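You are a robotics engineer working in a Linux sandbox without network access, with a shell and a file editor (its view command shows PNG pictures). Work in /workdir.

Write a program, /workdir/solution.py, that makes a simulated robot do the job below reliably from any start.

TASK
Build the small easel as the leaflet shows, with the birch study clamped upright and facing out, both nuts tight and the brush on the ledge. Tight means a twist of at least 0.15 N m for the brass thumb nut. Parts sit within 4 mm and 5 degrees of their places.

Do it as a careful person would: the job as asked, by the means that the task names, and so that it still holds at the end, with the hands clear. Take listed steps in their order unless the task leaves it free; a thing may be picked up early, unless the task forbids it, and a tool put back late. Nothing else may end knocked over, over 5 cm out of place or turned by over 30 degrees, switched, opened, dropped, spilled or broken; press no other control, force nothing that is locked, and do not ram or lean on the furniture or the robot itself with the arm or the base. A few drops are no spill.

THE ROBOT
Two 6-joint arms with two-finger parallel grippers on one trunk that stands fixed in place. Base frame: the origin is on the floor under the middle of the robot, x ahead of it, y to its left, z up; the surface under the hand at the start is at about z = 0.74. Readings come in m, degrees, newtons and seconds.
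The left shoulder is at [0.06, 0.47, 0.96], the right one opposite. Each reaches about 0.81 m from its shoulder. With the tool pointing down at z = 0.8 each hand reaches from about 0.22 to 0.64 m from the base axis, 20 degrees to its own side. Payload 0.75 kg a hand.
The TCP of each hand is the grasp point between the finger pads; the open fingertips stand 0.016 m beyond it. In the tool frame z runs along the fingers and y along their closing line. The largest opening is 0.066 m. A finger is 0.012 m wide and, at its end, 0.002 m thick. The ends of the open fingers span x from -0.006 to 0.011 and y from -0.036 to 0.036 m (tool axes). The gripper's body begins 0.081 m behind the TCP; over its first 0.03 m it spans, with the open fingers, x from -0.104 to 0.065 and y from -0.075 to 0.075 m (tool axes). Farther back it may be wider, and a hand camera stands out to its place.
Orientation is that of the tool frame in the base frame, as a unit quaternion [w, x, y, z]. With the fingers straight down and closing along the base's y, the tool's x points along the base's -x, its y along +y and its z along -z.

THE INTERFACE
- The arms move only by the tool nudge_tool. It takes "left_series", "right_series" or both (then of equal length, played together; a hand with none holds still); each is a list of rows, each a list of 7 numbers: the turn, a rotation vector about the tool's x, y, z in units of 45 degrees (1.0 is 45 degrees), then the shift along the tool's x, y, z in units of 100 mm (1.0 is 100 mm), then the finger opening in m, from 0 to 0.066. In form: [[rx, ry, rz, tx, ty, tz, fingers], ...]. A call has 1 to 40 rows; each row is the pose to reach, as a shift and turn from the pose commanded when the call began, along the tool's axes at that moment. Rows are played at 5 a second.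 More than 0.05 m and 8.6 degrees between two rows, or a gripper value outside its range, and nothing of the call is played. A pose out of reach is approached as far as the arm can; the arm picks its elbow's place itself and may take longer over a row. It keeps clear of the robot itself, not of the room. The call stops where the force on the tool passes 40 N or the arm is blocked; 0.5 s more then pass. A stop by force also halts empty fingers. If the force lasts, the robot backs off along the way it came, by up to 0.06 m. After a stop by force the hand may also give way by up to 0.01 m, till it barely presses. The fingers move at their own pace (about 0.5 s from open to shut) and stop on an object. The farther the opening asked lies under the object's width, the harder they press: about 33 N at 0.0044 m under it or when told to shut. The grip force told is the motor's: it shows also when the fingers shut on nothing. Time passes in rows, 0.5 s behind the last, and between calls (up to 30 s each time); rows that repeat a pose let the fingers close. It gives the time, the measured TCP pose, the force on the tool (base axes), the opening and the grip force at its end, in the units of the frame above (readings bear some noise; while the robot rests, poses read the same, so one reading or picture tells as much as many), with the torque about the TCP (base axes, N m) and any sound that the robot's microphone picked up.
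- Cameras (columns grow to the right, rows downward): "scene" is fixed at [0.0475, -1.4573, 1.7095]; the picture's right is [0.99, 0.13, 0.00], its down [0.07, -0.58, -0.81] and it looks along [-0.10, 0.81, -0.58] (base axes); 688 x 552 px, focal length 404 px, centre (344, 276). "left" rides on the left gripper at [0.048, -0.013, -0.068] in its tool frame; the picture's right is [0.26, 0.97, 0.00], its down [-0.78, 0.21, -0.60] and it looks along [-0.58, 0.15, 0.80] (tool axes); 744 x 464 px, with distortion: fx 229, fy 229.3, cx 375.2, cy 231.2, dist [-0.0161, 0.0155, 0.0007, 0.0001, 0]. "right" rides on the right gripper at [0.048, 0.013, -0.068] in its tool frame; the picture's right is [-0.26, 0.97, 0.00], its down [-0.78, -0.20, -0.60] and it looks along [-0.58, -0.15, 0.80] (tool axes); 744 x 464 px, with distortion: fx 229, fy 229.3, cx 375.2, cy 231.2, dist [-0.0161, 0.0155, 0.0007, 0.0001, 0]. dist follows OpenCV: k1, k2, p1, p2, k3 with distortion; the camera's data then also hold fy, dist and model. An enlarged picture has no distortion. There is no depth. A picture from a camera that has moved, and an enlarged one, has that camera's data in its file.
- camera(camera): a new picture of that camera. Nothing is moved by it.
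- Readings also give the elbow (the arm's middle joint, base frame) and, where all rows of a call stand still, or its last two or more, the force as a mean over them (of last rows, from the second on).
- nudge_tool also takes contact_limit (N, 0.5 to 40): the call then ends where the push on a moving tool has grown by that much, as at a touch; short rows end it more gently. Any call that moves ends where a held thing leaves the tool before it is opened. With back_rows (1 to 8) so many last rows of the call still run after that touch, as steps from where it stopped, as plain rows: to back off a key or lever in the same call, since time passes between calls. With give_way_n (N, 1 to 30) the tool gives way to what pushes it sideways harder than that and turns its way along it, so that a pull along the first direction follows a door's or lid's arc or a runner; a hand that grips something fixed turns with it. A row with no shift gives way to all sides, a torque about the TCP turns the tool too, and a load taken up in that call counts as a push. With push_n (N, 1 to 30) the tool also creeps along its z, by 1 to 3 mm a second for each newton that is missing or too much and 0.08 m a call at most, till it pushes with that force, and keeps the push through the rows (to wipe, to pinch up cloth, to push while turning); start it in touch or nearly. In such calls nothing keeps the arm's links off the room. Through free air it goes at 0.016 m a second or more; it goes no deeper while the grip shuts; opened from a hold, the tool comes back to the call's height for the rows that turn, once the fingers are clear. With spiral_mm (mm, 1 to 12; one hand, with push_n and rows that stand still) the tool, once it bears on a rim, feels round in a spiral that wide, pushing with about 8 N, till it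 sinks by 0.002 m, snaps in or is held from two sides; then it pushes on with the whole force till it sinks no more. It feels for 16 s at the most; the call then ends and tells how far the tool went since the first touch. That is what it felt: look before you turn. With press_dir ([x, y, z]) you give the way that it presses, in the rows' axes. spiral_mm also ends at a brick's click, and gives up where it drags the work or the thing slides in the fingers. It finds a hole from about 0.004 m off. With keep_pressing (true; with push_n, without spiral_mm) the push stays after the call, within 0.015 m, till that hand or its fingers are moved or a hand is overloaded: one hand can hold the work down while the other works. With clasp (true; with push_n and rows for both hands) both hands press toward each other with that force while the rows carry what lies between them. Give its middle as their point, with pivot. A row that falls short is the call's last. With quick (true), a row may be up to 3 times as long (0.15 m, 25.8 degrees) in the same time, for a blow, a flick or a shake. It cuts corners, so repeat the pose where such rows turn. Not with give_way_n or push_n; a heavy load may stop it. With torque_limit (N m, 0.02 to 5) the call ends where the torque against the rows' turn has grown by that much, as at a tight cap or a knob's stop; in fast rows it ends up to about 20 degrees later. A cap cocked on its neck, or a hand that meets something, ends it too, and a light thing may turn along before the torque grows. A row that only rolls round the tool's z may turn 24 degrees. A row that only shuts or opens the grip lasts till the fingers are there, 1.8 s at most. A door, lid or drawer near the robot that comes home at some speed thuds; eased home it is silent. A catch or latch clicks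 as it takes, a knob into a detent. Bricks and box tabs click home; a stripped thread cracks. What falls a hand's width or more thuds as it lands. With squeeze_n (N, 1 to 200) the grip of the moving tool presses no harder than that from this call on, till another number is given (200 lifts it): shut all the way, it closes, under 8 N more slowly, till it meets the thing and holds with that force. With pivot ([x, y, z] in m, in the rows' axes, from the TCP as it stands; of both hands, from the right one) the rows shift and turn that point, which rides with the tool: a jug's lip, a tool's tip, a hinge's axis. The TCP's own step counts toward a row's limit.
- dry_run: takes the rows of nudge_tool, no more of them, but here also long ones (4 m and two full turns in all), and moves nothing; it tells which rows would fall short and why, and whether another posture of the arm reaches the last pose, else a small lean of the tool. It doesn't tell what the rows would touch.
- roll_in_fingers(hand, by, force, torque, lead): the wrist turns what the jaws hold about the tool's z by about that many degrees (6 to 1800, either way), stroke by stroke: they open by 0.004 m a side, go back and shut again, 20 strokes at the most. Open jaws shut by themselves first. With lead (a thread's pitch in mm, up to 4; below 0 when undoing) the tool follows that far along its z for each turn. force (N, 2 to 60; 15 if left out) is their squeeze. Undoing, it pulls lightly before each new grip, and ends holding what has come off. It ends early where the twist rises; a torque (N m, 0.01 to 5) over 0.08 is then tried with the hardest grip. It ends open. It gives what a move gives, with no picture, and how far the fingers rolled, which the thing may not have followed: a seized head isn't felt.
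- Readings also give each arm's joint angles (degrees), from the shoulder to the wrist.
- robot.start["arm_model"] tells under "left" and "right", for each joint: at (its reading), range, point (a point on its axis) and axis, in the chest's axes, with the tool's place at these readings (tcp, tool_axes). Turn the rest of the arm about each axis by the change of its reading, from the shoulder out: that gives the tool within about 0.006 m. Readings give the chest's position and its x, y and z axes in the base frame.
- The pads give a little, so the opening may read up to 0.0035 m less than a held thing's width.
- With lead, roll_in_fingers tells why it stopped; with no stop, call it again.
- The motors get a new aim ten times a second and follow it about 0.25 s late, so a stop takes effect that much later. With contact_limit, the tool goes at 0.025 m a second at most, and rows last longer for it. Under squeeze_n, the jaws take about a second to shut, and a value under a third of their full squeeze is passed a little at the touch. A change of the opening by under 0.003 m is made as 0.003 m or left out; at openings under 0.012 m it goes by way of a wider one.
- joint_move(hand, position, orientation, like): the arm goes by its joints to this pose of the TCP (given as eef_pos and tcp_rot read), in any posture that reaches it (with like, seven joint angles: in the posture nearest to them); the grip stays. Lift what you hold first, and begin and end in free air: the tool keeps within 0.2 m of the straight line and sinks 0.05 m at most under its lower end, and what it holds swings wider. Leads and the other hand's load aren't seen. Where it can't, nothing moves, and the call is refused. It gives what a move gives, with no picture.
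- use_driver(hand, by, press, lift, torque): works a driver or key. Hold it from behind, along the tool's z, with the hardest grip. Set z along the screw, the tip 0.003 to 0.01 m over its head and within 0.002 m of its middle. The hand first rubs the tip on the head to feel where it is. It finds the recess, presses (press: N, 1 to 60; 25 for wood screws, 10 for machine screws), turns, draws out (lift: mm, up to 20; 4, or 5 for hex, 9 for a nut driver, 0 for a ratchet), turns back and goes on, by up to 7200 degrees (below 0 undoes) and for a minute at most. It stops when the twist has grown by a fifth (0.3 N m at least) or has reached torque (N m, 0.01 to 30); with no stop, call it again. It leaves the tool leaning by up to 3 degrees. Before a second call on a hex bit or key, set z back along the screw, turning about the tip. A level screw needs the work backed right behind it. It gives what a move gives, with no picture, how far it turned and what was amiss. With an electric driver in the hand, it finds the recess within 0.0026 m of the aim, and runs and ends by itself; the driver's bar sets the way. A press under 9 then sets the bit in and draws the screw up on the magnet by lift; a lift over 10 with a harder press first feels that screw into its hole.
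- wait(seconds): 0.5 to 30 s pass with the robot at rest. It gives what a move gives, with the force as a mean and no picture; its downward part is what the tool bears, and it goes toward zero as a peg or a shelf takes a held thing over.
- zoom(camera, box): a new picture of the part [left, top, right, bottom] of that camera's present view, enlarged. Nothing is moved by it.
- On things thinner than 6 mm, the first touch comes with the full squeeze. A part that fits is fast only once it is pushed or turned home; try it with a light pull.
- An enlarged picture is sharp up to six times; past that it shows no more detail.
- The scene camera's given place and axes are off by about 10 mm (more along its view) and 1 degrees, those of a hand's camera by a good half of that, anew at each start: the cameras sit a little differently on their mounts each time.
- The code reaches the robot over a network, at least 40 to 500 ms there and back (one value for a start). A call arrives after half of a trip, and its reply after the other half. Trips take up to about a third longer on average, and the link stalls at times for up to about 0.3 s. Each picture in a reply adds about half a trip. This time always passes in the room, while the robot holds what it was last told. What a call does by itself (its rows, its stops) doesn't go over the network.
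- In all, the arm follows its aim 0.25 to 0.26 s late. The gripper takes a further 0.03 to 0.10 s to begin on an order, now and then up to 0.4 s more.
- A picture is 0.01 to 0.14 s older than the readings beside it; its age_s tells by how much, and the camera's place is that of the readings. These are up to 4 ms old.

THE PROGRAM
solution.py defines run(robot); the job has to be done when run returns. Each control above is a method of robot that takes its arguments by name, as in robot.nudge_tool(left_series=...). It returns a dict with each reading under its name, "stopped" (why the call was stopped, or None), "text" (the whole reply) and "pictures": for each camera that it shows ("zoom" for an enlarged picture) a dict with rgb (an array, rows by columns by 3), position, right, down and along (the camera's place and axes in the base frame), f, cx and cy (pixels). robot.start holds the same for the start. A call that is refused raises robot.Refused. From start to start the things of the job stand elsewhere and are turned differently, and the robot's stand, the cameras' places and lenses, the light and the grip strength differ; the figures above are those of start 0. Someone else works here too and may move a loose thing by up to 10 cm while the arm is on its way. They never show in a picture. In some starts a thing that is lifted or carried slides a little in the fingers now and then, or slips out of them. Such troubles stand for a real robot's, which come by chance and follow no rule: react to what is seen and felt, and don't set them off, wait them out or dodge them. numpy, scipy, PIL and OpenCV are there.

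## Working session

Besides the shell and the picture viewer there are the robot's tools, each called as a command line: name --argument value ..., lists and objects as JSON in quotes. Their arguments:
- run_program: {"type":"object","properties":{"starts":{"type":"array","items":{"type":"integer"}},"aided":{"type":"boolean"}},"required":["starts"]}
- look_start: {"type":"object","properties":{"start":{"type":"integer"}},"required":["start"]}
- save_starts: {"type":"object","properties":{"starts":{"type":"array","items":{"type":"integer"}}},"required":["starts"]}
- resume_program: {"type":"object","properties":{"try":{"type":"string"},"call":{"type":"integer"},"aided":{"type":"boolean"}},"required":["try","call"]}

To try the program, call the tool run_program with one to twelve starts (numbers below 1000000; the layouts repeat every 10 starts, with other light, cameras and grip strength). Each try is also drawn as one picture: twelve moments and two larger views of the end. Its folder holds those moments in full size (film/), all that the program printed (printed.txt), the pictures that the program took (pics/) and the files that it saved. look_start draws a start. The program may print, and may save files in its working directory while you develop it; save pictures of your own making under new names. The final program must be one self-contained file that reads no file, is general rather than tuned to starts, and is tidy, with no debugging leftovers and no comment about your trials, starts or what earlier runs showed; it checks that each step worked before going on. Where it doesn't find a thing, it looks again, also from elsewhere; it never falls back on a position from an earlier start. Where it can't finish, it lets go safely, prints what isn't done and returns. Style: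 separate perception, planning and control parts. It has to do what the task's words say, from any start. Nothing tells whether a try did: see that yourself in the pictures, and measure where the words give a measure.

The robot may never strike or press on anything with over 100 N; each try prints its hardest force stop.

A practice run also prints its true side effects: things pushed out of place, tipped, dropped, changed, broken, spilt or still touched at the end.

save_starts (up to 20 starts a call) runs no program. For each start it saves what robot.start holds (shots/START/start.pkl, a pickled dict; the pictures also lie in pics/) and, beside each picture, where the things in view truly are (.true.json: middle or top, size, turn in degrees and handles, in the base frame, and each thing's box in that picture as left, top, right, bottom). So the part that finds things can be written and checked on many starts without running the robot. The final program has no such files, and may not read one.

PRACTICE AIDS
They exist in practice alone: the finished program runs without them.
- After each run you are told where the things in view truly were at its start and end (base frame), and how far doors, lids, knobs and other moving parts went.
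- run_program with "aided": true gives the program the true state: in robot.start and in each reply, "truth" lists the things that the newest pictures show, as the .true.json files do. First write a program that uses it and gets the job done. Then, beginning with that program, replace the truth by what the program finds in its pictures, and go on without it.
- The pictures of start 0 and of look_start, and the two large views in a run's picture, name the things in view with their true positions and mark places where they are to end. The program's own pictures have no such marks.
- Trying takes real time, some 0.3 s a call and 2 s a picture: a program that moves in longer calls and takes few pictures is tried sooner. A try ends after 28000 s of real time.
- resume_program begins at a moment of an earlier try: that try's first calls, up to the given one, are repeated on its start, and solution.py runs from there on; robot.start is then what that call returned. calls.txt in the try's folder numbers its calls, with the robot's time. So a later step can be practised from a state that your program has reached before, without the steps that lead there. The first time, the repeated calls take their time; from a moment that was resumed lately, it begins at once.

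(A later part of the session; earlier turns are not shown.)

```bash
cd /workdir; cat src/m_arm.py src/n_skills.py
```

```text
# ============================================================================
# CONTROL 1: bringing a soft arm to where it is wanted
# ============================================================================

JOINT_SIGNS = {"left": np.array([-1, 1, 1, -1, 1, -1]), "right": np.ones(6)}
STIFFNESS = np.array([2, 4.2, 3.9, 1.4, 2, 0.2])
FAST, SLOW, CREEP = 0.033, 0.012, 0.004


class Trouble(Exception):
    """A step did not work."""


class Lag:
    """By how much each joint's command must lead its reading: the joint sags under the arm's
    weight, and friction holds it back. Three gains of each joint are learnt as the arm moves."""

    SAG = np.array([0, 0.185, 0.13, 0.62, 0.42, 0])
    PLAY, PLAY_UNDER_LOAD = np.array([0.26, 0.08, 0.1, 0.12, 0.06, 0.22]), np.array([0, 0.08, 0.08, 0.1, 0, 0])

    def __init__(self):
        self.gains = np.tile([0.0, 1.0, 1.0], (6, 1))
        self.covariance = np.tile(np.diag([0.05, 0.15, 0.25]) ** 2, (6, 1, 1))

    def terms(self, weight, direction):
        return np.c_[np.ones(6), -self.SAG * weight, direction * (self.PLAY + self.PLAY_UNDER_LOAD * np.abs(weight))]

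    def expected(self, weight, direction):
        return (self.terms(weight, direction) * self.gains).sum(axis=1)

    def learn(self, weight, direction, lag, way):
        """Takes the lag that was left at the end of a free move, over which the joints went some way."""
        terms, miss = self.terms(weight, direction), lag - self.expected(weight, direction)
        fresh = 0.01 + min(1.0, np.abs(way).max() / 20)
        for k in np.flatnonzero((np.abs(way) > 0.02) & (np.abs(miss) < 0.8)):
            covariance = self.covariance[k] + fresh * np.diag([0.05, 0.01, 0.05]) ** 2
            gain = covariance @ terms[k] / (terms[k] @ covariance @ terms[k] + 0.04 ** 2)
            self.gains[k] += gain * miss[k]
            self.covariance[k] = covariance - np.outer(gain, terms[k] @ covariance)


def read_pose(reply, side):
    return pose(Rotation.from_quat(np.roll(reply[side + "_tcp_rot"], -1)).as_matrix(), reply[side + "_eef_pos"])


def nominal_linkage(chest, side):
    return Linkage(shift(*np.round(chest, 3)) @ SHOULDERS[side])


def read_angles(reply, side):
    """The joint readings, made finer by the reading of the TCP."""
    linkage = nominal_linkage(reply["chest position"], side)
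    angles = np.array(reply[side + "_joint angles"])[[0, 1, 3, 4, 5, 6]] * JOINT_SIGNS[side]
    slope, miss = linkage.jacobian(angles), to_twist(inv(linkage.tool(angles)) @ read_pose(reply, side))
    weighted = slope.T @ np.linalg.inv(spread(0.06, 0.05))
    return angles + np.degrees(np.linalg.solve(weighted @ slope + np.eye(6) / np.radians(0.04) ** 2, weighted @ miss))


def paced(path, pace):
    """Postures along a path, one for each row. They begin gently, keep to the pace and end slowly."""
    tools, steps = ARM.tool(path), np.abs(np.diff(path, axis=0))
    lengths = np.array([max(far, turned * FAST / 6.6) for far, turned in map(apart, tools, tools[1:])])
    along = np.r_[0, np.cumsum(np.maximum(lengths, steps.max(axis=1) * FAST / 10) + 1e-9)]
    fine = np.linspace(0, along[-1], 400)
    speed = np.interp(fine, along, np.broadcast_to(pace, len(path)))
    speed = np.minimum.reduce([speed, 0.005 + 0.8 * fine, 0.0015 + 0.65 * (along[-1] - fine)])
    rows = np.r_[0, np.cumsum(np.diff(fine) / speed[1:])]
    marks = np.interp(np.linspace(0, rows[-1], 1 + int(np.ceil(rows[-1])))[1:], rows, fine)
    return np.array([np.interp(marks, along, joint) for joint in path.T]).T


class Arm:
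    """Poses and postures given to an arm are true ones, as the tracker knows them."""

    def __init__(self, robot, tracker, side):
        self.robot, self.tracker, self.side, self.lag = robot, tracker, side, Lag()
        self.nominal, self.direction, self.fingers = nominal_linkage(robot.start["chest position"], side), np.zeros(6), FULLY_OPEN
        self.read(robot.start)
        self.command = read_pose(robot.start, side)

    def read(self, reply):
        self.reply = reply
        for side in SIDES:
            self.tracker.moved(side, read_angles(reply, side))
            self.tracker.opening[side] = float(np.clip(reply[side + "_width"], 0, FULLY_OPEN))

    def tool(self):
        return self.tracker.place(self.side)

    def solve(self, tools):
        return self.tracker.linkage(self.side).solve(tools @ inv(self.tracker.local[self.side]))

    def weight(self, angles):
        name = self.tracker.held(self.side)
        if name is None or kind(name) not in FITTINGS_OF:
            return ARM.weight(angles)
        return ARM.weight(angles, FITTINGS_OF[kind(name)].mass, middle_of(name, self.tracker.local[name]))

    def anchor(self):
        """Sets the commanded pose afresh, in free air, so that it is known exactly."""
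        angles = self.tracker.readings[self.side]
        self.command = self.nominal.tool(angles + self.lag.expected(self.weight(angles), np.zeros(6)))
        turned = np.roll(Rotation.from_matrix(self.command[:3, :3]).as_quat(), 1)
        self.read(self.robot.joint_move(hand=self.side, position=self.command[:3, 3].tolist(), orientation=turned.tolist()))
        self.direction = np.zeros(6)

    def play(self, commands, **options):
        """Sends commanded poses as rows. Tells whether all of them were played."""
        rows = [self.command]
        for command in commands:
            far, turned = apart(rows[-1], command)
            count = int(np.ceil(max(far / 0.047, turned / 8.2, 0.5)))
            rows += [blend(rows[-1], command, (k + 1) / count) for k in range(count)]
        for start in range(1, len(rows), 40):
            steps = inv(self.command) @ np.array(rows[start:start + 40])
            series = [np.r_[turn_of(step) / 45, step[:3, 3] * 10, self.fingers].tolist() for step in steps]
            self.read(self.robot.nudge_tool(**{self.side + "_series": series}, **options))
            self.command = self.command @ steps[-1]
            if self.reply["stopped"] or "out of reach" in self.reply["text"]:
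                self.command, self.direction = read_pose(self.reply, self.side), np.zeros(6)
                return False
        return True

    def follow(self, path, pace, free=True, **options):
        """Moves along postures, leading each joint by its lag. Unless free, the tool may touch something."""
        start = mark = self.tracker.readings[self.side]
        aims = []
        for wanted in paced(path - self.tracker.offsets[self.side], pace):
            moving = np.abs(wanted - mark) > 0.02
            self.direction, mark = np.where(moving, np.sign(wanted - mark), self.direction), np.where(moving, wanted, mark)
            aims.append(wanted + self.lag.expected(self.weight(wanted), self.direction))
        done = self.play(self.nominal.tool(np.array(aims)), **options)
        if done and free:
            self.lag.learn(self.weight(wanted), self.direction, aims[-1] - self.tracker.readings[self.side], wanted - start)
        return done

    def line(self, target, pace=SLOW, free=True, **options):
        """Moves the tool straight to a pose."""
        far, turned = apart(self.tool(), target)
        shares = np.linspace(0, 1, 2 + int(max(far / 0.008, turned / 3)))
        path = self.solve(np.array([blend(self.tool(), target, share) for share in shares]))
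        path[0] = self.tracker.angles(self.side)
        if not np.isfinite(path).all():
            raise Trouble(f"the {self.side} arm cannot reach that far")
        return self.follow(path, pace, free, **options)

    def settle(self, target, tolerance, points=(PINCH,), loose=np.zeros(3)):
        """Moves to a pose in free air, and corrects till some points of the tool are within tolerance of theirs.
        Along the loose direction they may be four times as far off."""
        for _ in range(4):
            misses = apply(target, points) - apply(self.tool(), points)
            if np.linalg.norm(misses - 0.75 * np.outer(misses @ loose, loose), axis=1).max() < tolerance:
                return
            if not self.line(target):
                raise Trouble(f"the {self.side} arm was stopped")

    def press(self, force, point):
        """Pushes for a moment with a force at a point of the room, and eases off."""
        angles, tool = self.tracker.readings[self.side], self.tool()
        local = force @ tool[:3, :3]
        wrench, slope = np.r_[local, np.cross(apply(inv(tool), point), local)], ARM.jacobian(angles)
        direction, extra = np.sign(slope.T @ wrench), slope.T @ wrench / STIFFNESS
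        aim = angles + self.lag.expected(self.weight(angles), direction)
        self.play(self.nominal.tool(aim + np.outer([0.2, 0.4, 0.6, 0.8, 1, 1], extra)))
        self.relax()

    def relax(self):
        """Lets the command follow the arm, so that it presses on nothing."""
        angles, self.direction = self.tracker.readings[self.side], np.zeros(6)
        self.play([self.nominal.tool(angles + self.lag.expected(self.weight(angles), self.direction))])

    def grip(self, opening):
        """Opens the fingers so far, or shuts them. Gives the opening that they then have."""
        self.fingers = float(np.clip(opening, 0, FULLY_OPEN))
        self.play([self.command] * 2)
        return self.tracker.opening[self.side]


# ============================================================================
# CONTROL 2: moving about, looking, and handling a part
# ============================================================================


class Handling:
    def __init__(self, robot):
        self.robot, self.tracker = robot, Tracker(np.round(robot.start["chest position"], 3))
        self.arms = {side: Arm(robot, self.tracker, side) for side in SIDES}
        self.eyes, self.planner = Eyes(robot, self.tracker), Planner(self.tracker)

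    # ---- moving about

    def drive(self, side, goals):
        """Goes to the first of some postures to which there is a free way. Tells whether there was one."""
        for goal in goals:
            route = np.isfinite(goal).all() and self.planner.route(side, goal)
            if route:
                if not self.arms[side].follow(route[0], np.interp(route[1], (0.005, FAR), (SLOW, FAST))):
                    raise Trouble(f"the {side} arm was stopped on its way")
                return True
        return False

    def park(self, side):
        return self.drive(side, self.arms[side].solve(RESTING[side]))

    def travel(self, side, tool):
        """Goes to a pose of the tool, with the other arm sent home if that stands in the way."""
        goals = [self.arms[side].solve(tool)]
        if not (self.drive(side, goals) or self.park(OTHER[side]) and self.drive(side, goals)):
            raise Trouble(f"the {side} arm has no free way")

    def make_way(self, side, tools):
        """Sends the other arm home if it stands near some poses of this one."""
        postures = self.arms[side].solve(np.array(tools))
        space = self.planner.space(side, self.planner.arm(OTHER[side]))
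        if space.gaps(postures[np.isfinite(postures).all(axis=1)], FULLY_OPEN).min(initial=FAR) < 0.025:
            self.park(OTHER[side])

    # ---- looking

    def watch(self, side, focus, names=(), busy=(), **options):
        """Brings a camera to where it sees the named parts near a focus, clear of some poses (busy) of the other tool."""
        subjects = [(shape_of(name), self.tracker.place(name)) for name in names]
        postures = [self.arms[OTHER[side]].solve(tool) for tool in busy]
        bodies = [body for angles in postures if np.isfinite(angles).all() for body in self.planner.arm(OTHER[side], angles)]
        return self.drive(side, self.planner.view(side, focus, subjects, busy=bodies, **options)[:5])

    def calibrate(self, side):
        self.arms[side].anchor()
        for opening in (0.03, FULLY_OPEN):
            self.arms[side].grip(opening)
            self.eyes.calibrate(side)

    def find(self, names):
        """Looks over the board, each time where it has been seen least, till the named parts are known."""
        tracker, eyes = self.tracker, self.eyes
        grid = np.stack(np.meshgrid(*(np.arange(-half, half + 0.01, 0.025) for half in BOARD_HALF + 0.025), [0.01]), -1).reshape(-1, 3)
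        wants, lookers = np.ones(len(grid)), [side for side in SIDES if not tracker.held(side)]
        for count in range(16):
            missing = [name for name in names if not tracker.knows(name)]
            if not missing:
                return
            points, views = apply(tracker.place("board") if tracker.knows("board") else IN_FRONT, grid), {}
            for side in lookers:
                if self.arms[side].fingers < FULLY_OPEN:
                    self.arms[side].grip(FULLY_OPEN)
                views[side] = self.planner.overview(side, points, wants, functools.partial(eyes.shown, side, eyes.covered(side, own=True)))
            side = max(views, key=lambda side: views[side][1])
            if self.drive(side, views[side][0][:2]) or self.park(OTHER[side]) and self.drive(side, views[side][0]):
                wants[eyes.shown(side, eyes.covered(side), apply(inv(tracker.place(side + " camera")), points))] *= 0.15
                for hint in eyes.survey(side, missing, thorough=count > 7):
                    near = np.linalg.norm(points[:, None, :2] - hint[::5, :2], axis=2).min(axis=1) < 0.04
                    wants[near] = 30 * np.median(wants) / max(1, near.sum()) ** 0.5
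        missing = [name for name in names if not tracker.knows(name)]
        if missing:
            raise Trouble("cannot find: " + ", ".join(missing))

    def sight(self, side, name):
        """Measures a part from where the camera is. Tells whether it was seen."""
        return name in self.eyes.look(side, [name], self.eyes.whole(name), [name])

    def locate(self, name):
        """Measures a part that lies on the board from a good viewpoint, and forgets it if it is not there."""
        middle = middle_of(name, self.tracker.place(name))
        for side in sorted(SIDES, key=lambda side: abs(SHOULDERS[side][1, 3] - middle[1])):
            near = 0.1 + 0.3 * shape_of(name).size.max()
            if not self.tracker.held(side) and self.watch(side, middle, [name], distances=(near, 0.33), elevations=(30, 85)):
                if self.sight(side, name):
                    return
        self.tracker.forget(name)
        raise Trouble(f"the {name} is not where it was")

    # ---- taking and letting go

    def reach_for(self, side, name, grasp):
        """Brings the open fingers round a part, measuring it on the way."""
        tracker, arm, planned = self.tracker, self.arms[side], self.tracker.place(name)

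        def target(back):
            return tracker.place(name) @ grasp.poses[0] @ shift(z=-back)

        if tracker.parent[name] not in SIDES:
            self.make_way(side, [target(0), target(STAND_OFF), shift(z=LIFT) @ target(0)])
        if arm.fingers > grasp.openings[0] + 0.003:
            arm.grip(grasp.openings[0])
        self.travel(side, target(STAND_OFF))
        arm.grip(grasp.openings[0])
        seen = self.sight(side, name)
        if not seen and tracker.parent[name] == "room":
            self.locate(name)
            self.travel(side, target(STAND_OFF))
        if np.linalg.norm(apply(tracker.place(name) - planned, grasp.poses[0][:3, 3])) > 0.015:
            raise Trouble(f"the {name} has moved")
        arm.settle(target(STAND_OFF), 0.004)
        arm.settle(target(0.02), 0.002)
        self.sight(side, name)
        arm.settle(target(0.02), 0.002)
        arm.settle(target(0), 0.0015)

    def take(self, side, name, grasp):
        self.reach_for(side, name, grasp)
        arm = self.arms[side]
        width = arm.grip(0)
        if not -0.0045 < width - grasp.widths[0] < 0.003:
            self.let_go(side, grasp.openings[0])
            raise Trouble(f"the fingers did not close on the {name}")
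        carry = adjoint(grasp.poses[0] @ shift(*PINCH))
        self.tracker.add(name, side, inv(grasp.poses[0]), carry @ spread((2, 0.7, 2), (1.5, 3, 1.5)) @ carry.T)

    def let_go(self, side, opening=None):
        """Opens the fingers and draws them back. What they held stays where it is."""
        tracker, arm, name = self.tracker, self.arms[side], self.tracker.held(side)
        if name:
            arm.relax()
            tracker.attach(name, "room")
        arm.grip(opening or tracker.opening[side] + 0.013)
        arm.line(arm.tool() @ shift(z=-STAND_OFF), free=False)

    def pick_up(self, side, name, grasp):
        self.take(side, name, grasp)
        if not self.arms[side].line(shift(z=LIFT) @ self.arms[side].tool()):
            raise Trouble(f"the {name} did not come up")
        self.sight(side, name)

    def hand_over(self, side, name, step):
        self.travel(side, step.place @ inv(self.tracker.local[name]))
        self.sight(side, name)
        opening = self.tracker.opening[side] + 0.013
        self.take(OTHER[side], name, step.grasp)
        self.let_go(side, opening)
        self.sight(OTHER[side], name)

    def lay(self, side, name, step):
        tracker, arm = self.tracker, self.arms[side]

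        def target(height):
            return shift(z=height) @ step.place @ inv(tracker.local[name])

        self.make_way(side, [target(0), target(LIFT), target(0) @ shift(z=-STAND_OFF)])
        self.travel(side, target(LIFT))
        self.eyes.look(side, ["board", name], self.eyes.whole(name, 0.1), [name])
        arm.settle(target(0.012), 0.002)
        self.sight(side, name)
        arm.line(target(-0.003), CREEP, free=False)
        self.let_go(side)
        tracker.add(name, "room", flat_near(name, tracker.place(name)), shape_of(name).spread(2, 2))
        if not self.sight(side, name):
            self.locate(name)
        self.eyes.rest(name)
```

```bash
cd /workdir; cat src/o_seating.py src/p_job.py dev/hooks.py dev/build.py dev/mock.py dev/t21.py dev/tools.py dev/env.py
```

```text
# ============================================================================
# CONTROL 3: seating a part on the easel, with the other hand's camera watching
# ============================================================================


class Seating:
    """One attempt to lower a held part onto its seat."""

    def __init__(self, handling, name, place):
        self.handling, self.tracker, self.planner, self.name = handling, handling.tracker, handling.planner, name
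        self.side, self.fitting = self.tracker.parent[name], FITTINGS_OF[kind(name)]
        self.arm, self.seat = handling.arms[self.side], inv(self.tracker.place("base")) @ place
        self.tips = np.outer(self.fitting.tips, EY)
        self.guides = self.planner.posts(name, self.seat) or ["ledge" if self.tracker.parent.get("ledge") == "base" else "base"]
        self.views = []

    def place(self, height):
        return self.planner.over_seat(self.name, self.seat, height)

    def tool(self, height):
        return self.place(height) @ inv(self.tracker.local[self.name])

    def offsets(self):
        """Where the part's tips are from their seats, in the sockets' axes."""
        tips, axes = apply(self.tracker.place(self.name), self.tips), self.planner.easel()[:3, :3]
        height = ((tips - apply(self.place(0), self.tips)) @ axes)[:, 2].mean()
        return (tips - apply(self.place(height), self.tips)) @ axes + height * EZ

    def height(self):
        return self.offsets()[:, 2].mean()

    def astray(self):
        """How far the part is off its way down, and by how much it is turned."""
        return np.abs(self.offsets()[:, :2]).max(), apart(self.tracker.place(self.name), self.place(0))[1]

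    def doubt(self):
        """How uncertain it is where the part's tips are across their way down."""
        deviations = []
        for guide in self.guides:
            covariance = self.tracker.belief(guide, self.name)[1]
            slopes = [(inv(self.planner.easel()) @ self.tracker.place(self.name))[:2, :3] @ np.c_[np.eye(3), -skew(tip)] for tip in self.tips]
            deviations.append(min(np.linalg.eigvalsh(slope @ covariance @ slope.T)[-1] for slope in slopes) ** 0.5)
        return max(deviations)

    def new_view(self, height):
        """Brings the other hand's camera to a new view of the tips at about this height."""
        watcher, top = OTHER[self.side], self.fitting.gates[0] + HOVER
        busy = [self.tool(level) for level in np.linspace(0, top, 2 + int(top / 0.04))] + [self.tool(0) @ shift(z=-STAND_OFF)]
        near = 0.09 + 0.8 * np.ptp(self.fitting.tips)
        self.handling.watch(watcher, self.place(height)[:3, 3], [self.name] + self.guides, busy, distances=(near, 0.32), used=self.views)
        self.views.append(self.tracker.place(watcher + " camera")[:3, 3])

    def inspect(self, touched=(), wide=False):
        """Measures the part and what guides it with both cameras. Tells whether the part was seen."""
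        eyes, names, touched = self.handling.eyes, self.guides + [self.name], set(touched)
        margin = np.array(list(itertools.product((-1, 1), repeat=3))) * (0.07 if wide else 0.04)
        around = (apply(self.tracker.place(self.name), self.tips)[:, None] + margin).reshape(-1, 3)
        seen = eyes.look(self.side, names, np.vstack([eyes.whole(self.name), around]), touched)
        seen |= eyes.look(OTHER[self.side], names, np.vstack([eyes.whole(self.name), around]) if wide else around, touched - seen)
        return self.name in seen

    def line_up(self, height):
        """Holds the part in free air right over its way down."""
        for attempt in range(7):
            tips, leeway = apply(self.tracker.local[self.name], np.vstack([self.tips, 0.05 * EZ])), self.fitting.leeway * (1 + 0.1 * attempt)
            self.arm.settle(self.tool(height), 0.35 * leeway, tips, self.planner.easel()[:3, 2])
            if not self.inspect() or self.doubt() > 0.45 * leeway:
                self.new_view(height)
            elif self.astray()[0] + 1.2 * self.doubt() < leeway and self.astray()[1] < 1.2 + 0.2 * attempt:
                return
        raise Trouble(f"the {self.name} cannot be lined up")

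    def lower(self, height):
        """Lowers the part, which may rub. Tells whether it got there."""
        self.arm.line(self.tool(height), CREEP if self.height() - height < 0.03 else SLOW, free=False)
        self.inspect(["base", self.name, *self.guides])
        return self.height() < max(height, 0) + 0.0025

    def levels(self):
        """The heights at which to stop and look on the way down."""
        marks = [gate - 0.008 for gate in self.fitting.gates if gate > 0.015] + [self.fitting.drop - 0.003]
        levels = marks[:1]
        for upper, lower in zip(marks, marks[1:]):
            levels += list(np.linspace(upper, lower, 2 + int((upper - lower) / 0.035))[1:])
        return levels

    def run(self):
        first = self.fitting.gates[0]
        self.handling.make_way(self.side, [self.tool(0), self.tool(first + HOVER), self.tool(0) @ shift(z=-STAND_OFF)])
        self.handling.travel(self.side, self.tool(first + HOVER))
        self.new_view(first)
        self.inspect([self.name], wide=True)
        for _ in range(3):
            self.line_up(first + 0.005)
            if all(self.lower(level) or self.lower(level) for level in self.levels()):
                return
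            self.arm.line(self.tool(first + 0.012), free=False)
            self.new_view(first)
            self.inspect([self.name], wide=True)
        raise Trouble(f"the {self.name} does not go down")


# ============================================================================
# THE JOB
# ============================================================================


class Job(Handling):
    def seat(self, side, name, step):
        seating = Seating(self, name, step.place)
        seating.run()
        self.let_go(side)
        self.tracker.add(name, "base", seating.seat, shape_of(name).spread(1.5, 1.2))
        for watcher in SIDES:
            self.sight(watcher, name)

    def advance(self, name):
        """Takes one step with a part towards its seat."""
        self.find(["base", name])
        held = self.tracker.parent[name] in SIDES
        plan = self.planner.next_step(name) if held else self.planner.first_step(name)
        if not plan:
            raise Trouble(f"there is no way to handle the {name}")
        side, grasp, step = plan
        if held:
            {"seat": self.seat, "hand over": self.hand_over, "lay": self.lay}[step.action](side, name, step)
        else:
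            self.pick_up(side, name, grasp)

    def recover(self):
        for side in SIDES:
            name = self.tracker.held(side)
            if name and self.tracker.opening[side] < 0.004:
                self.tracker.forget(name)

    def fit(self, name):
        for _ in range(12):
            if self.tracker.parent.get(name) == "base":
                return
            try:
                self.advance(name)
            except Trouble as trouble:
                print("Trouble:", trouble)
                self.recover()
        raise Trouble(f"the {name} is not fitted")

    def prepare(self):
        for side in SIDES:
            self.calibrate(side)
        for side in SIDES:
            self.eyes.survey(side, [])
        self.find(["base", *LOOSE_PARTS])

    def steps(self):
        yield self.prepare
        for name in ("upright 1", "upright 2", "ledge", "mast", "study", "clamp", "rail"):
            yield functools.partial(self.fit, name)


def run(robot):
    job = Job(robot)
    try:
        for step in job.steps():
            step()
    except Trouble as trouble:
        print("Not done:", trouble)

# ---------------------------------------------------------------- DEV HOOKS
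import pickle,time,base64,zlib,traceback,os
np.set_printoptions(precision=1,suppress=True,linewidth=200)
class Counting:
    def __init__(s,robot,n): s.robot,s.start,s.n,s.clock,s.truth=robot,robot.start,n,0,{}
    def __getattr__(s,name):
        f=getattr(s.robot,name)
        def call(**kw):
            s.n+=1; r=f(**kw); s.clock=r.get('clock',s.clock)
            if r.get('truth'): s.truth=r['truth']
            extra=[l for l in r['text'].split('\n') if not l.startswith(('left_','right_','chest','clock','right joints','left joints','stops so far','truth')) and name not in('zoom','camera')]
            if extra: log('   !',name,' | '.join(extra)[:600])
            return r
        return call
R=None; LOGF=None; SHOTS=[]; CUR=[None]
def log(*a):
    LOGF.write('%4d %5.0f '%(R.n,R.clock)+' '.join(str(x) for x in a)+'\n'); LOGF.flush()
def short(v):
    if isinstance(v,np.ndarray): return str((v[:3,3]*1e3)) if v.shape==(4,4) else (str(v.round(3)) if v.size<4 else '..')
    if isinstance(v,Grasps): return 'pinch%s z%s y%s'%(apply(v.poses[0],PINCH)*1e3,v.poses[0][:3,2],v.poses[0][:3,1])
    if isinstance(v,Step): return '%s %.1f'%(v.action,v.cost)
    if isinstance(v,float): return '%.4f'%v
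    if isinstance(v,(list,tuple)): return '['+','.join(short(x) for x in v[:4])+']'
    return str(v)[:40]
def trace(cls,name,after=None,before=True):
    f=getattr(cls,name)
    def g(self,*a,**k):
        if before: log('>',name,*map(short,a))
        r=f(self,*a,**k)
        if after: after(self,r,*a,**k)
        return r
    setattr(cls,name,g)
def flush_pic():
    if CUR[0] is None: return
    n,side,pic,items,state=CUR[0]; CUR[0]=None
    im=np.clip(pic.rgb,0,255).astype(np.uint8); raw=im.copy(); y=16
    for name,fit in items:
        for u,a in zip(fit.outline.pixels,fit.agree): cv2.circle(im,tuple(int(v) for v in np.rint(u*8)),9,(0,200,0) if a>.3 else (255,0,0),-1,cv2.LINE_AA,3)
    cv2.putText(im,'%d %s '%(n,side)+' '.join('%s %.2f'%(a,f.quality) for a,f in items),(4,y),0,.5,(255,0,255),1,cv2.LINE_AA)
    cv2.imwrite('v%04d.jpg'%n,im[...,::-1],[1,85])
    if KEEP: pickle.dump((side,pic.f,pic.centre,pic.tint,state),open('v%04d.pkl'%n,'wb'))
    if items: log('    see',n,side,' '.join('%s %.2f/%d'%(a,f.quality,f.count) for a,f in items))
def state_of(T): return pickle.dumps(T.__dict__)
def new_pic(eyes,pic,side,*a,**k): flush_pic(); CUR[0]=(R.n,side,pic,[],state_of(eyes.tracker))
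trace(Eyes,'picture',new_pic,False)
def took(T,r,frame,name,fit):
    if CUR[0]: CUR[0][3].append((name,fit))
trace(Tracker,'take',took,False)
def measured(eyes,fit,side,pic,name,*a,**k):
    if fit is not None and fit.quality<=FAIR and CUR[0]: CUR[0][3].append(('BAD-'+name,fit))
trace(Eyes,'measure',measured,False)
for n in ('look','survey','calibrate'): trace(Eyes,n,lambda *a,**k:flush_pic(),False)
MOVES=[]
_follow=Arm.follow
def follow2(arm,path,pace,free=True,**k):
    T=arm.tracker; q0=T.readings[arm.side].copy(); d0=arm.direction.copy(); c0=arm.nominal.solve(arm.command); t0=R.clock
    ok=_follow(arm,path,pace,free,**k); w=path[-1]-T.offsets[arm.side]
    MOVES.append(dict(n=R.n,side=arm.side,q0=q0,d0=d0,c0=c0,want=w,q=T.readings[arm.side].copy(),d=arm.direction.copy(),c=arm.nominal.solve(arm.command),g=arm.weight(w),free=free and ok,dt=R.clock-t0,path=paced(path-T.offsets[arm.side],pace)))
    pickle.dump(MOVES,open('moves.pkl','wb')); return ok
Arm.follow=follow2
def followed(arm,ok,path,pace,free=True,**k):
    T=arm.tracker; goal=T.linkage(arm.side).tool(path[-1])@T.local[arm.side]; e=(arm.tool()-goal)[:3,3]*1e3
    log('    move',arm.side,'%.0fmm'%(1e3*np.linalg.norm(ARM.tool(path[-1])[:3,3]-ARM.tool(path[0])[:3,3])),'' if free else 'contact','' if ok else 'STOPPED','err',e,'%.1fdeg'%apart(goal,arm.tool())[1],'F',np.array(arm.reply[arm.side+'_ft_force']),'w %.1f'%(1e3*T.opening[arm.side]))
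trace(Arm,'follow',followed,False)
trace(Arm,'grip',lambda a,r,o:log('    grip',a.side,'%.1f -> %.1f'%(o*1e3,r*1e3),a.reply[a.side+'_finger_force']),False)
trace(Arm,'press',lambda a,r,*k:log('    pressed',a.side))
for n in ('park','find','locate','reach_for','let_go','hand_over','lay','watch'): trace(Handling,n)
def inspected(s,r,*a,**k):
    T=s.tracker; g=to_twist(inv(T.local[s.name])) 
    log('  * %s offs'%s.name,(s.offsets()*1e3).ravel(),'turn',turn_of(inv(s.place(0))@T.place(s.name)),'doubt %.2f'%(1e3*s.doubt()),'pinch',apply(inv(T.local[s.name]),PINCH)*1e3,'z',(inv(T.local[s.name])[:3,2]*57.3))
trace(Seating,'inspect',inspected,False)
for n in ('line_up','lower'): trace(Seating,n)
for n in ('first_step','next_step'): trace(Planner,n,lambda p,r,name,*a,**k:log('PLAN',name,short(r) if r else None,r and p.tracker.linkage(r[0]).solve(r[2].place@r[1].poses[0]).round()),False)
def report(job):
    T=job.tracker
    for n in T.children('base'):
        k=FITTINGS_OF[kind(n)]; e=min((inv(SOCKETS@s@a)@T.local[n] for s in k.seats for a in k.alike),key=lambda m:apart(m,np.eye(4))[0]+1e-4*apart(m,np.eye(4))[1])
        log('  = ',n,e[:3,3]*1e3,turn_of(e))
def save(job):
    d={'n':R.n,'T':job.tracker.__dict__,'tint':job.eyes.tint,'lens':{s:(l.f,l.centre,l.size) for s,l in job.eyes.lens.items()},
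       'arms':{s:dict(command=a.command,direction=a.direction,fingers=a.fingers,lag=a.lag.__dict__,reply={k:v for k,v in a.reply.items() if k not in('pictures','arm_model')}) for s,a in job.arms.items()},
       'job':{k:v for k,v in job.__dict__.items() if k not in('robot','tracker','arms','eyes','planner')},'step':STEP[0]}
    pickle.dump(d,open('ck%04d.pkl'%R.n,'wb')); log('CHECKPOINT',R.n)
STEP=[0]
_advance=Job.advance
def advance(job,*a,**k): save(job); return _advance(job,*a,**k)
Job.advance=advance
_init=Trouble.__init__
def tinit(s,*a): log('TROUBLE',*a); _init(s,*a)
Trouble.__init__=tinit
def run(robot):
    global R,LOGF
    LOGF=open('log.txt','w'); t0=time.time()
    if RESUME:
        d=pickle.loads(zlib.decompress(base64.b64decode(RESUME))); R=Counting(robot,d['n'])
        R.start=dict(d['arms']['left']['reply'],pictures={s:dict(f=l[0],cx=l[1][0]+.5,cy=l[1][1]+.5,rgb=np.zeros((l[2][1],l[2][0],3))) for s,l in d['lens'].items()}); R.start['chest position']=[0,0,.96]
        job=Job(R); job.tracker.__dict__.update(d['T']); job.eyes.tint=d['tint']; job.__dict__.update(d['job'])
        for s,a in d['arms'].items(): job.arms[s].lag.__dict__.update(a.pop('lag')); job.arms[s].__dict__.update(a)
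        first=d['step']
    else: R=Counting(robot,0); job=Job(R); first=0
    try:
        if 'experiment' in globals(): experiment(job)
        else:
            for k,step in enumerate(job.steps()):
                if k>=UNTIL: break
                if k>=first: STEP[0]=k; log('STEP',k); save(job); step(); report(job)
            STEP[0]=k+(k<UNTIL)
    except Trouble as t: print('Not done:',t)
    except Exception: log(traceback.format_exc()); print(traceback.format_exc()[-900:])
    flush_pic(); save(job)
    T=job.tracker
    for n in T.parts(): log('END',n,T.parent[n],middle_of(n,T.place(n))*1e3,'%.1f'%heading(T.place(n)@(ry(-90) if kind(n) in('mast','upright') else np.eye(4))))
    print('calls',R.n,'clock',R.clock,'real %.0f'%(time.time()-t0),'cpu %.0f'%time.process_time())
"""build.py [final] [until=N] [resume=runs/X/ckN.pkl] [exp=file]"""
import sys,glob,base64,zlib
a=dict(x.split('=') if '=' in x else (x,1) for x in sys.argv[1:])
s=''.join(open(f).read() for f in sorted(glob.glob('/workdir/src/*.py')))
if 'final' not in a:
    s+='\nUNTIL=%s; KEEP=True\nRESUME=%r\n'%(a.get('until',99),base64.b64encode(zlib.compress(open(a['resume'],'rb').read())).decode() if 'resume' in a else '')
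    s+=open('/workdir/dev/hooks.py').read()
    if 'exp' in a: s+=open(a['exp']).read()
compile(s,'solution.py','exec'); open('/workdir/solution.py','w').write(s.rstrip()+'\n'); print(len(s.split('\n')),'lines')
BASES={0:(.507,-.12),1:(.457,-.07),2:(.507,-.07),3:(.507,-.02),4:(.507,-.02),5:(.457,-.12),6:(.557,-.02),7:(.457,-.07),8:(.507,-.02),9:(.457,-.07)}
def things(n):
    T={}
    for f in glob.glob(f'/workdir/shots/{n}/pics/*.true.json'):
        for t in json.load(open(f))['things']: T[(t['name'],tuple(np.round(t['centre'][:2],2)))]=t
    return list(T.values())
def world(n):
    T=Tracker([0,0,.96]); b=BASES[n]; cov=spread(.1,.1)
    T.add('base','room',shift(*b,.751),cov); T.add('board','room',shift(*b,.751)@BOARD_FROM_BASE,cov); T.add('study','room',T.place('board')@HOLDER,cov)
    T.add('brush','room',T.place('board')@RESTS@shift(z=.014),cov); c={'upright':0,'nut':0}
    for t in sorted(things(n),key=lambda t:t['centre'][1]):
        k={'easel upright':'upright','easel mast':'mast','easel ledge':'ledge','easel clamp block':'clamp','easel head rail':'rail','brass thumb nut':'nut'}.get(t['name'])
        if not k: continue
        name=k
        if k in c: c[k]+=1; name=f'{k} {c[k]}'
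        P=laid(name,rz(t['yaw']+90)@WAYS_TO_LIE[k][0],*t['centre'][:2])
        if k=='nut' and t['tilt']>20: P=pose(ry(t['tilt']),t['centre'])@shift(z=-.008)
        T.add(name,'room',P,cov)
    for s in SIDES: T.moved(s,T.linkage(s).solve(RESTING[s][0]))
    return T
def describe(T,side,tool): 
    z=tool[:3,2]; return 'az %.0f pitch %.0f q %s'%(np.degrees(np.arctan2(z[1],z[0])),np.degrees(np.arcsin(-z[2])),np.round(T.linkage(side).solve(tool)).astype(int))
def pretend(T,P,name,steps=None,verbose=True,once=False):
    t=time.time(); r=P.first_step(name,steps)
    for k in range(6):
        if not r: print('   ',name,'NO PLAN'); break
        side,g,step=r
        if T.parent[name]=='room':
            tool=T.place(name)@g.poses[0]; print(f'  {name}: {side} picks at',apply(g.poses[0],PINCH)*1e3,describe(T,side,tool))
            T.moved(side,T.linkage(side).solve(shift(z=.05)@tool)); T.add(name,side,inv(g.poses[0]),spread(.1,.1)); T.opening[side]=g.widths[0]
        print(f'      {step.action} cost {step.cost:.1f}',describe(T,side,step.place@g.poses[0]),middle_of(name,step.place).round(3),'%.1fs'%(time.time()-t)); t=time.time()
        goal=T.linkage(side).solve((shift(*P.easel()[:3,2]*(FITTINGS_OF[kind(name)].gates[0]+HOVER)) if step.action=='seat' else shift(z=.05*(step.action=='lay')))@step.place@g.poses[0])
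        if P.route(side,goal) is None: print('      NO ROUTE')
        T.moved(side,T.linkage(side).solve(RESTING[side][0])); T.opening[side]=.066
        if step.action=='hand over':
            o=OTHER[side]; T.moved(o,T.linkage(o).solve(step.place@step.grasp.poses[0])); T.add(name,o,inv(step.grasp.poses[0]),spread(.1,.1)); T.opening[o]=step.grasp.widths[0]
            print('         to',apply(step.grasp.poses[0],PINCH)*1e3); r=P.next_step(name)
        elif step.action=='lay':
            T.add(name,'room',step.place,spread(.1,.1))
            if once: return
            r=P.first_step(name)
        else: T.add(name,'base',inv(T.place('base'))@step.place,spread(.1,.1)); return
    T.add(name,'base',inv(T.place('base'))@P.seats(name)[0],spread(.1,.1))
exec(open('dev/env.py').read()); exec(open('dev/mock.py').read()); np.set_printoptions(precision=3)
for n in map(int,sys.argv[1]):
    T=world(n); P=Planner(T); print('layout',n,BASES[n],[k for k in LOOSE_PARTS if not T.knows(k)])
    for name in ('upright 1','upright 2','ledge','mast','study','clamp','rail','brush'):
        if T.knows(name): pretend(T,P,name)
np.set_printoptions(precision=2,suppress=True,linewidth=170)
U=np.array([1e3,1e3,1e3,57.3,57.3,57.3])
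def overlay(pic,items,name=None):
    im=np.clip(pic.rgb,0,255).astype(np.uint8)
    for o,ag in items:
        for k,u in enumerate(o.pixels):
            c=(0,0,255) if ag is None else ((0,200,0) if ag[k]>.3 else (255,0,0))
            cv2.circle(im,tuple(int(v) for v in np.rint(u*8)),8,c,-1,cv2.LINE_AA,3)
    if name: cv2.putText(im,name,(5,18),0,.55,(255,0,255),2)
    return im
def sheet(ims,fn,n=3,scale=1):
    while len(ims)%n: ims=ims+[ims[0]*0]
    h=max(i.shape[0] for i in ims); w=max(i.shape[1] for i in ims)
    ims=[np.pad(i,((0,h-i.shape[0]),(0,w-i.shape[1]),(0,0))) for i in ims]
    W=np.vstack([np.hstack(ims[k:k+n]) for k in range(0,len(ims),n)])
    cv2.imwrite(fn,cv2.resize(W,None,fx=scale,fy=scale,interpolation=cv2.INTER_AREA)[...,::-1])
def campose(p):
    u,_,v=np.linalg.svd(np.c_[p['right'],p['down'],p['along']]); return pose(u@v,p['position'])
def drawblocks(im,pic,poses,halves,col=(255,255,0)):
    S=np.array(list(itertools.product((-1,1),repeat=3)))
    for M,h in zip(poses,halves):
        P=apply(M,S*h); u=pic.project(P)
        for a in range(8):
            for b in (1,2,4):
                if a<a^b and P[a,2]>.01 and P[a^b,2]>.01: cv2.line(im,tuple(int(v) for v in u[a]),tuple(int(v) for v in u[a^b]),col,1,cv2.LINE_AA)
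def logpics(run,tag): return [e for e in pickle.load(open(f'/workdir/runs/{run}/log.pkl','rb')) if e[0]=='pic' and e[2] in tag]
def loadview(run,n):
    d=glob.glob('/workdir/runs/'+run+'*')[0]; side,f,c,tint,st=pickle.load(open(d+'/v%04d.pkl'%n,'rb'))
    T=Tracker([0,0,.96]); T.__dict__.update(pickle.loads(st))
    js=sorted(glob.glob(d+'/pics/*_zoom.json')); k=[int(x[-8:-4]) for x in sorted(glob.glob(d+'/v*.pkl'))].index(n)
    js.sort(key=lambda p:int(os.path.basename(p).split('_')[0]))
    pic=Picture(dict(f=f,cx=c[0]+.5,cy=c[1]+.5,rgb=cv2.imread(js[k][:-4]+'png')[...,::-1]),tint)
    return side,pic,T
def offline_eyes(T,pic):
    E=Eyes.__new__(Eyes); E.tracker=T; E.tint={s:pic.tint.copy() for s in SIDES}; E.picture=lambda *a,**k:pic; return E
import pickle,time,json,sys,glob,os
for f in sorted(glob.glob('/workdir/src/*.py')): exec(compile(open(f).read(),f,'exec'))
exec(open('/workdir/dev/tools.py').read())
```

```bash
cd /workdir; cat dev/lg.sh; ls runs | tail -8; W=190 dev/lg.sh 016_start1 205 275 'see'
```

```text
#!/bin/bash
# lg.sh run from to [pattern to drop]
awk -v a=$2 -v b=$3 '$1>=a && $1<=b' /workdir/runs/$1*/log.txt | grep -v "CHECKP\|> find\|${4:-xxxx}" | sed 's/ \+/ /g; s/ \[\[.*//' | cut -d' ' -f2,4- | cut -c1-${W:-170}
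013_start0
013_start7
014_start0
014_start7
015_start0
015_start6
016_start1
016_start3
205 grip left 31.0 -> 31.0 0.4
206 move left 188mm err [-4.1 -6.1 0.7] 1.0deg F [ 2.1 -1.9 -1.4] w 31.0
207 grip left 31.0 -> 31.0 0.1
209 move left 7mm err [-0.2 0.2 -0.8] 0.1deg F [-1.2 -0.2 1.3] w 31.0
210 move left 29mm err [-0.9 0.8 0.5] 0.4deg F [-2.1 1.3 0.9] w 31.0
212 move left 21mm err [-1.1 0.2 0. ] 0.2deg F [-2.3 2.9 1.8] w 31.0
213 grip left 0.0 -> 17.0 22.2
214 move left 50mm err [-4.6 -4.8 -0.7] 0.7deg F [ 0.4 0.3 -3. ] w 17.0
215 PLAN mast [left,pinch[ 0.3 -0.2 125. ] z[ 1. 0. -0.3] y[-0. 1. -0.],seat 0.3] [-71. 59. 45. 67. 68. -96.]
215 > park right
216 move right 338mm err [ 0.8 0.3 -0. ] 0.2deg F [2.8 0.3 0.8] w 66.0
218 move left 308mm err [ 1.6 -0.4 1.1] 0.4deg F [ 0.7 -4. 0.7] w 17.0
218 > watch right [ 0.4 -0.1 0.8] [mast,ledge]
219 move right 329mm err [-0.6 0.3 1.1] 0.3deg F [-5.4 -1.8 1.4] w 66.0
221 * mast offs [ 0.9 -0.5 67.4] turn [-0.3 0.6 1. ] doubt 0.72 pinch [ 0.9 0. 127. ] z [ 55.3 -0.4 -14.9]
221 > line_up 0.0485
222 move left 19mm err [-8.9 -7.1 2.9] 1.2deg F [ 3.5 -9.1 -1.8] w 17.0
223 move left 12mm err [0.4 0.5 0.8] 0.4deg F [-0.6 0.5 0.6] w 17.0
225 * mast offs [ 0.8 -0.6 49.6] turn [-0.4 -0.2 0.1] doubt 0.54 pinch [ 0.7 0. 126.6] z [ 55.3 -0.5 -14.9]
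225 > lower 0.0355
226 move left 14mm contact err [-6.1 -6.5 9.9] 1.6deg F [ 1.4 -3.5 5.7] w 17.0
228 * mast offs [-7.4 -7.3 44.2] turn [-0.1 -0.4 -0.8] doubt 2.85 pinch [ 1.1 0.1 126.7] z [ 55.5 -0.6 -14.1]
228 > lower 0.0355
229 move left 14mm contact err [-1.1 -4.4 8.8] 1.4deg F [-0.2 -2. 5.1] w 17.0
231 * mast offs [-7.3 -7. 44.1] turn [-1.2 2.2 -0.8] doubt 0.65 pinch [ 0.8 0. 126.8] z [ 56.3 -0.4 -10.9]
232 move left 12mm contact err [-0. -0.8 0.4] 0.4deg F [ 0. -1.3 -2.2] w 17.0
232 > watch right [ 0.4 -0.1 0.8] [mast,ledge]
233 move right 103mm err [-0.1 0.3 1.1] 0.1deg F [ 4.7 1.9 -0.8] w 66.0
235 * mast offs [ 0.7 -2. 59.9] turn [-0.7 -0.2 0.2] doubt 0.83 pinch [ 0.6 -0. 126.6] z [ 56.2 -0.6 -11.1]
235 > line_up 0.0485
236 move left 11mm err [-10.5 -7.8 1.9] 1.2deg F [-0.2 -0.7 1.4] w 17.0
237 move left 13mm err [-0.6 -0.1 -2.9] 0.4deg F [0.1 0.8 0.7] w 17.0
238 move left 3mm err [ 0.6 -0.8 4.8] 0.6deg F [-0.3 1.4 -1.7] w 17.0
239 move left 5mm err [ 0.9 -0.5 2.4] 0.5deg F [ 2.8 -7.9 -1.3] w 17.0
241 * mast offs [ 0.4 -1.3 50.6] turn [-0.4 -0. -0.2] doubt 0.69 pinch [ 0.7 -0. 126.9] z [ 56.2 -0.5 -10.9]
241 > lower 0.0355
242 move left 15mm contact err [-8.6 -8.2 10. ] 1.7deg F [0.4 2.3 4.7] w 17.0
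244 * mast offs [-9.8 -8.5 45. ] turn [ 0. -0.5 -2.5] doubt 0.71 pinch [ 1.3 0.1 126. ] z [ 56.3 0.5 -10.6]
244 > lower 0.0355
245 move left 16mm contact err [-2.8 -3.9 10.5] 1.4deg F [-2.3 6.7 3.3] w 17.0
247 * mast offs [-4. -6.4 45.4] turn [-1. -0.1 -0.7] doubt 0.75 pinch [ 0.6 0.1 125.8] z [ 56.4 0.3 -10.1]
248 move left 12mm contact err [-0.8 -0.8 1.5] 0.3deg F [-1.2 0.4 -2.9] w 17.0
248 > watch right [ 0.4 -0.1 0.8] [mast,ledge]
249 move right 117mm err [0.6 0.1 0.1] 0.3deg F [ 0.7 -0.1 2.2] w 66.0
251 * mast offs [-1.8 -1.8 58.2] turn [-0.5 0.3 0.1] doubt 0.86 pinch [ 0.9 0.1 126.7] z [ 56.4 0.1 -10. ]
251 > line_up 0.0485
252 move left 10mm err [-10.1 -8.1 2.7] 1.1deg F [ 0.4 -0.4 1.5] w 17.0
253 move left 13mm err [ 0.1 -1.6 2.6] 0.5deg F [ 2.6 -7.8 -0.9] w 17.0
254 move left 3mm err [ 0.1 -0.1 0.6] 0.3deg F [ 1.4 -4.6 -2.2] w 17.0
256 * mast offs [ 0.6 -0.5 49. ] turn [-0.2 -0.2 0.1] doubt 0.74 pinch [ 0.9 0.2 126.7] z [ 56.4 0.1 -10. ]
256 > lower 0.0355
257 move left 13mm contact err [-6.9 -7.3 9.9] 1.9deg F [ 0. -0.5 5.4] w 17.0
259 * mast offs [-7.5 -7.6 44.2] turn [-0.1 -0.5 -1.3] doubt 0.80 pinch [ 1. 0.2 126.7] z [56.5 0.2 -9.3]
259 > lower 0.0355
260 move left 14mm contact err [-2.1 -3.5 9. ] 1.3deg F [ 1.3 -1.9 5.5] w 17.0
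262 * mast offs [-6.4 -6.1 43.8] turn [-1.2 1.2 -0.7] doubt 0.84 pinch [ 1. 0.2 127.1] z [56.8 0.3 -7.4]
263 move left 12mm contact err [ 0. -1.1 3.3] 0.4deg F [ 2.6 -5.2 -2.4] w 17.0
263 > watch right [ 0.4 -0.1 0.8] [mast,ledge]
264 move right 70mm err [0.8 1.1 1.2] 0.3deg F [-2.9 0. 1. ] w 66.0
266 * mast offs [-1.9 -2.2 58.7] turn [-0.7 0.3 -0.1] doubt 0.65 pinch [ 1.5 0.1 129.7] z [56.9 0.2 -6.8]
266 TROUBLE the mast does not go down
266 PLAN mast [left,pinch[ 1.5 0.1 129.7] z[ 1. 0. -0.1] y[-0. 1. 0.],seat 0.4] [ -72. 61. 48. 78. 69. -103.]
267 move left 10mm err [ 0.2 -0.7 1.6] 0.6deg F [ 1.3 0.5 -3.3] w 17.0
267 > watch right [ 0.4 -0.1 0.8] [mast,ledge]
268 move right 31mm err [-0.8 -0.3 0.7] 0.1deg F [ 4.3 -0.3 -2.6] w 66.0
270 * mast offs [ 1.2 -1.3 77.4] turn [-0.5 -0.5 -0.6] doubt 0.71 pinch [ 1. 0.2 126.9] z [56.8 0.7 -7.2]
270 > line_up 0.0485
271 move left 29mm err [-8.8 -5.9 -0.5] 0.9deg F [-1. 5.1 0.3] w 17.0
272 move left 11mm err [ 0.2 0.2 -0.7] 0.4deg F [ 0.5 -2.3 -1.5] w 17.0
274 * mast offs [ 0.3 0.8 47.7] turn [ 0.3 0. -0.3] doubt 0.63 pinch [ 1. 0.2 126.9] z [56.8 0.8 -7.2]
274 > lower 0.0355
275 move left 12mm contact err [-7.3 -7. 9.9] 1.4deg F [0.4 1.2 4.1] w 17.0
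```

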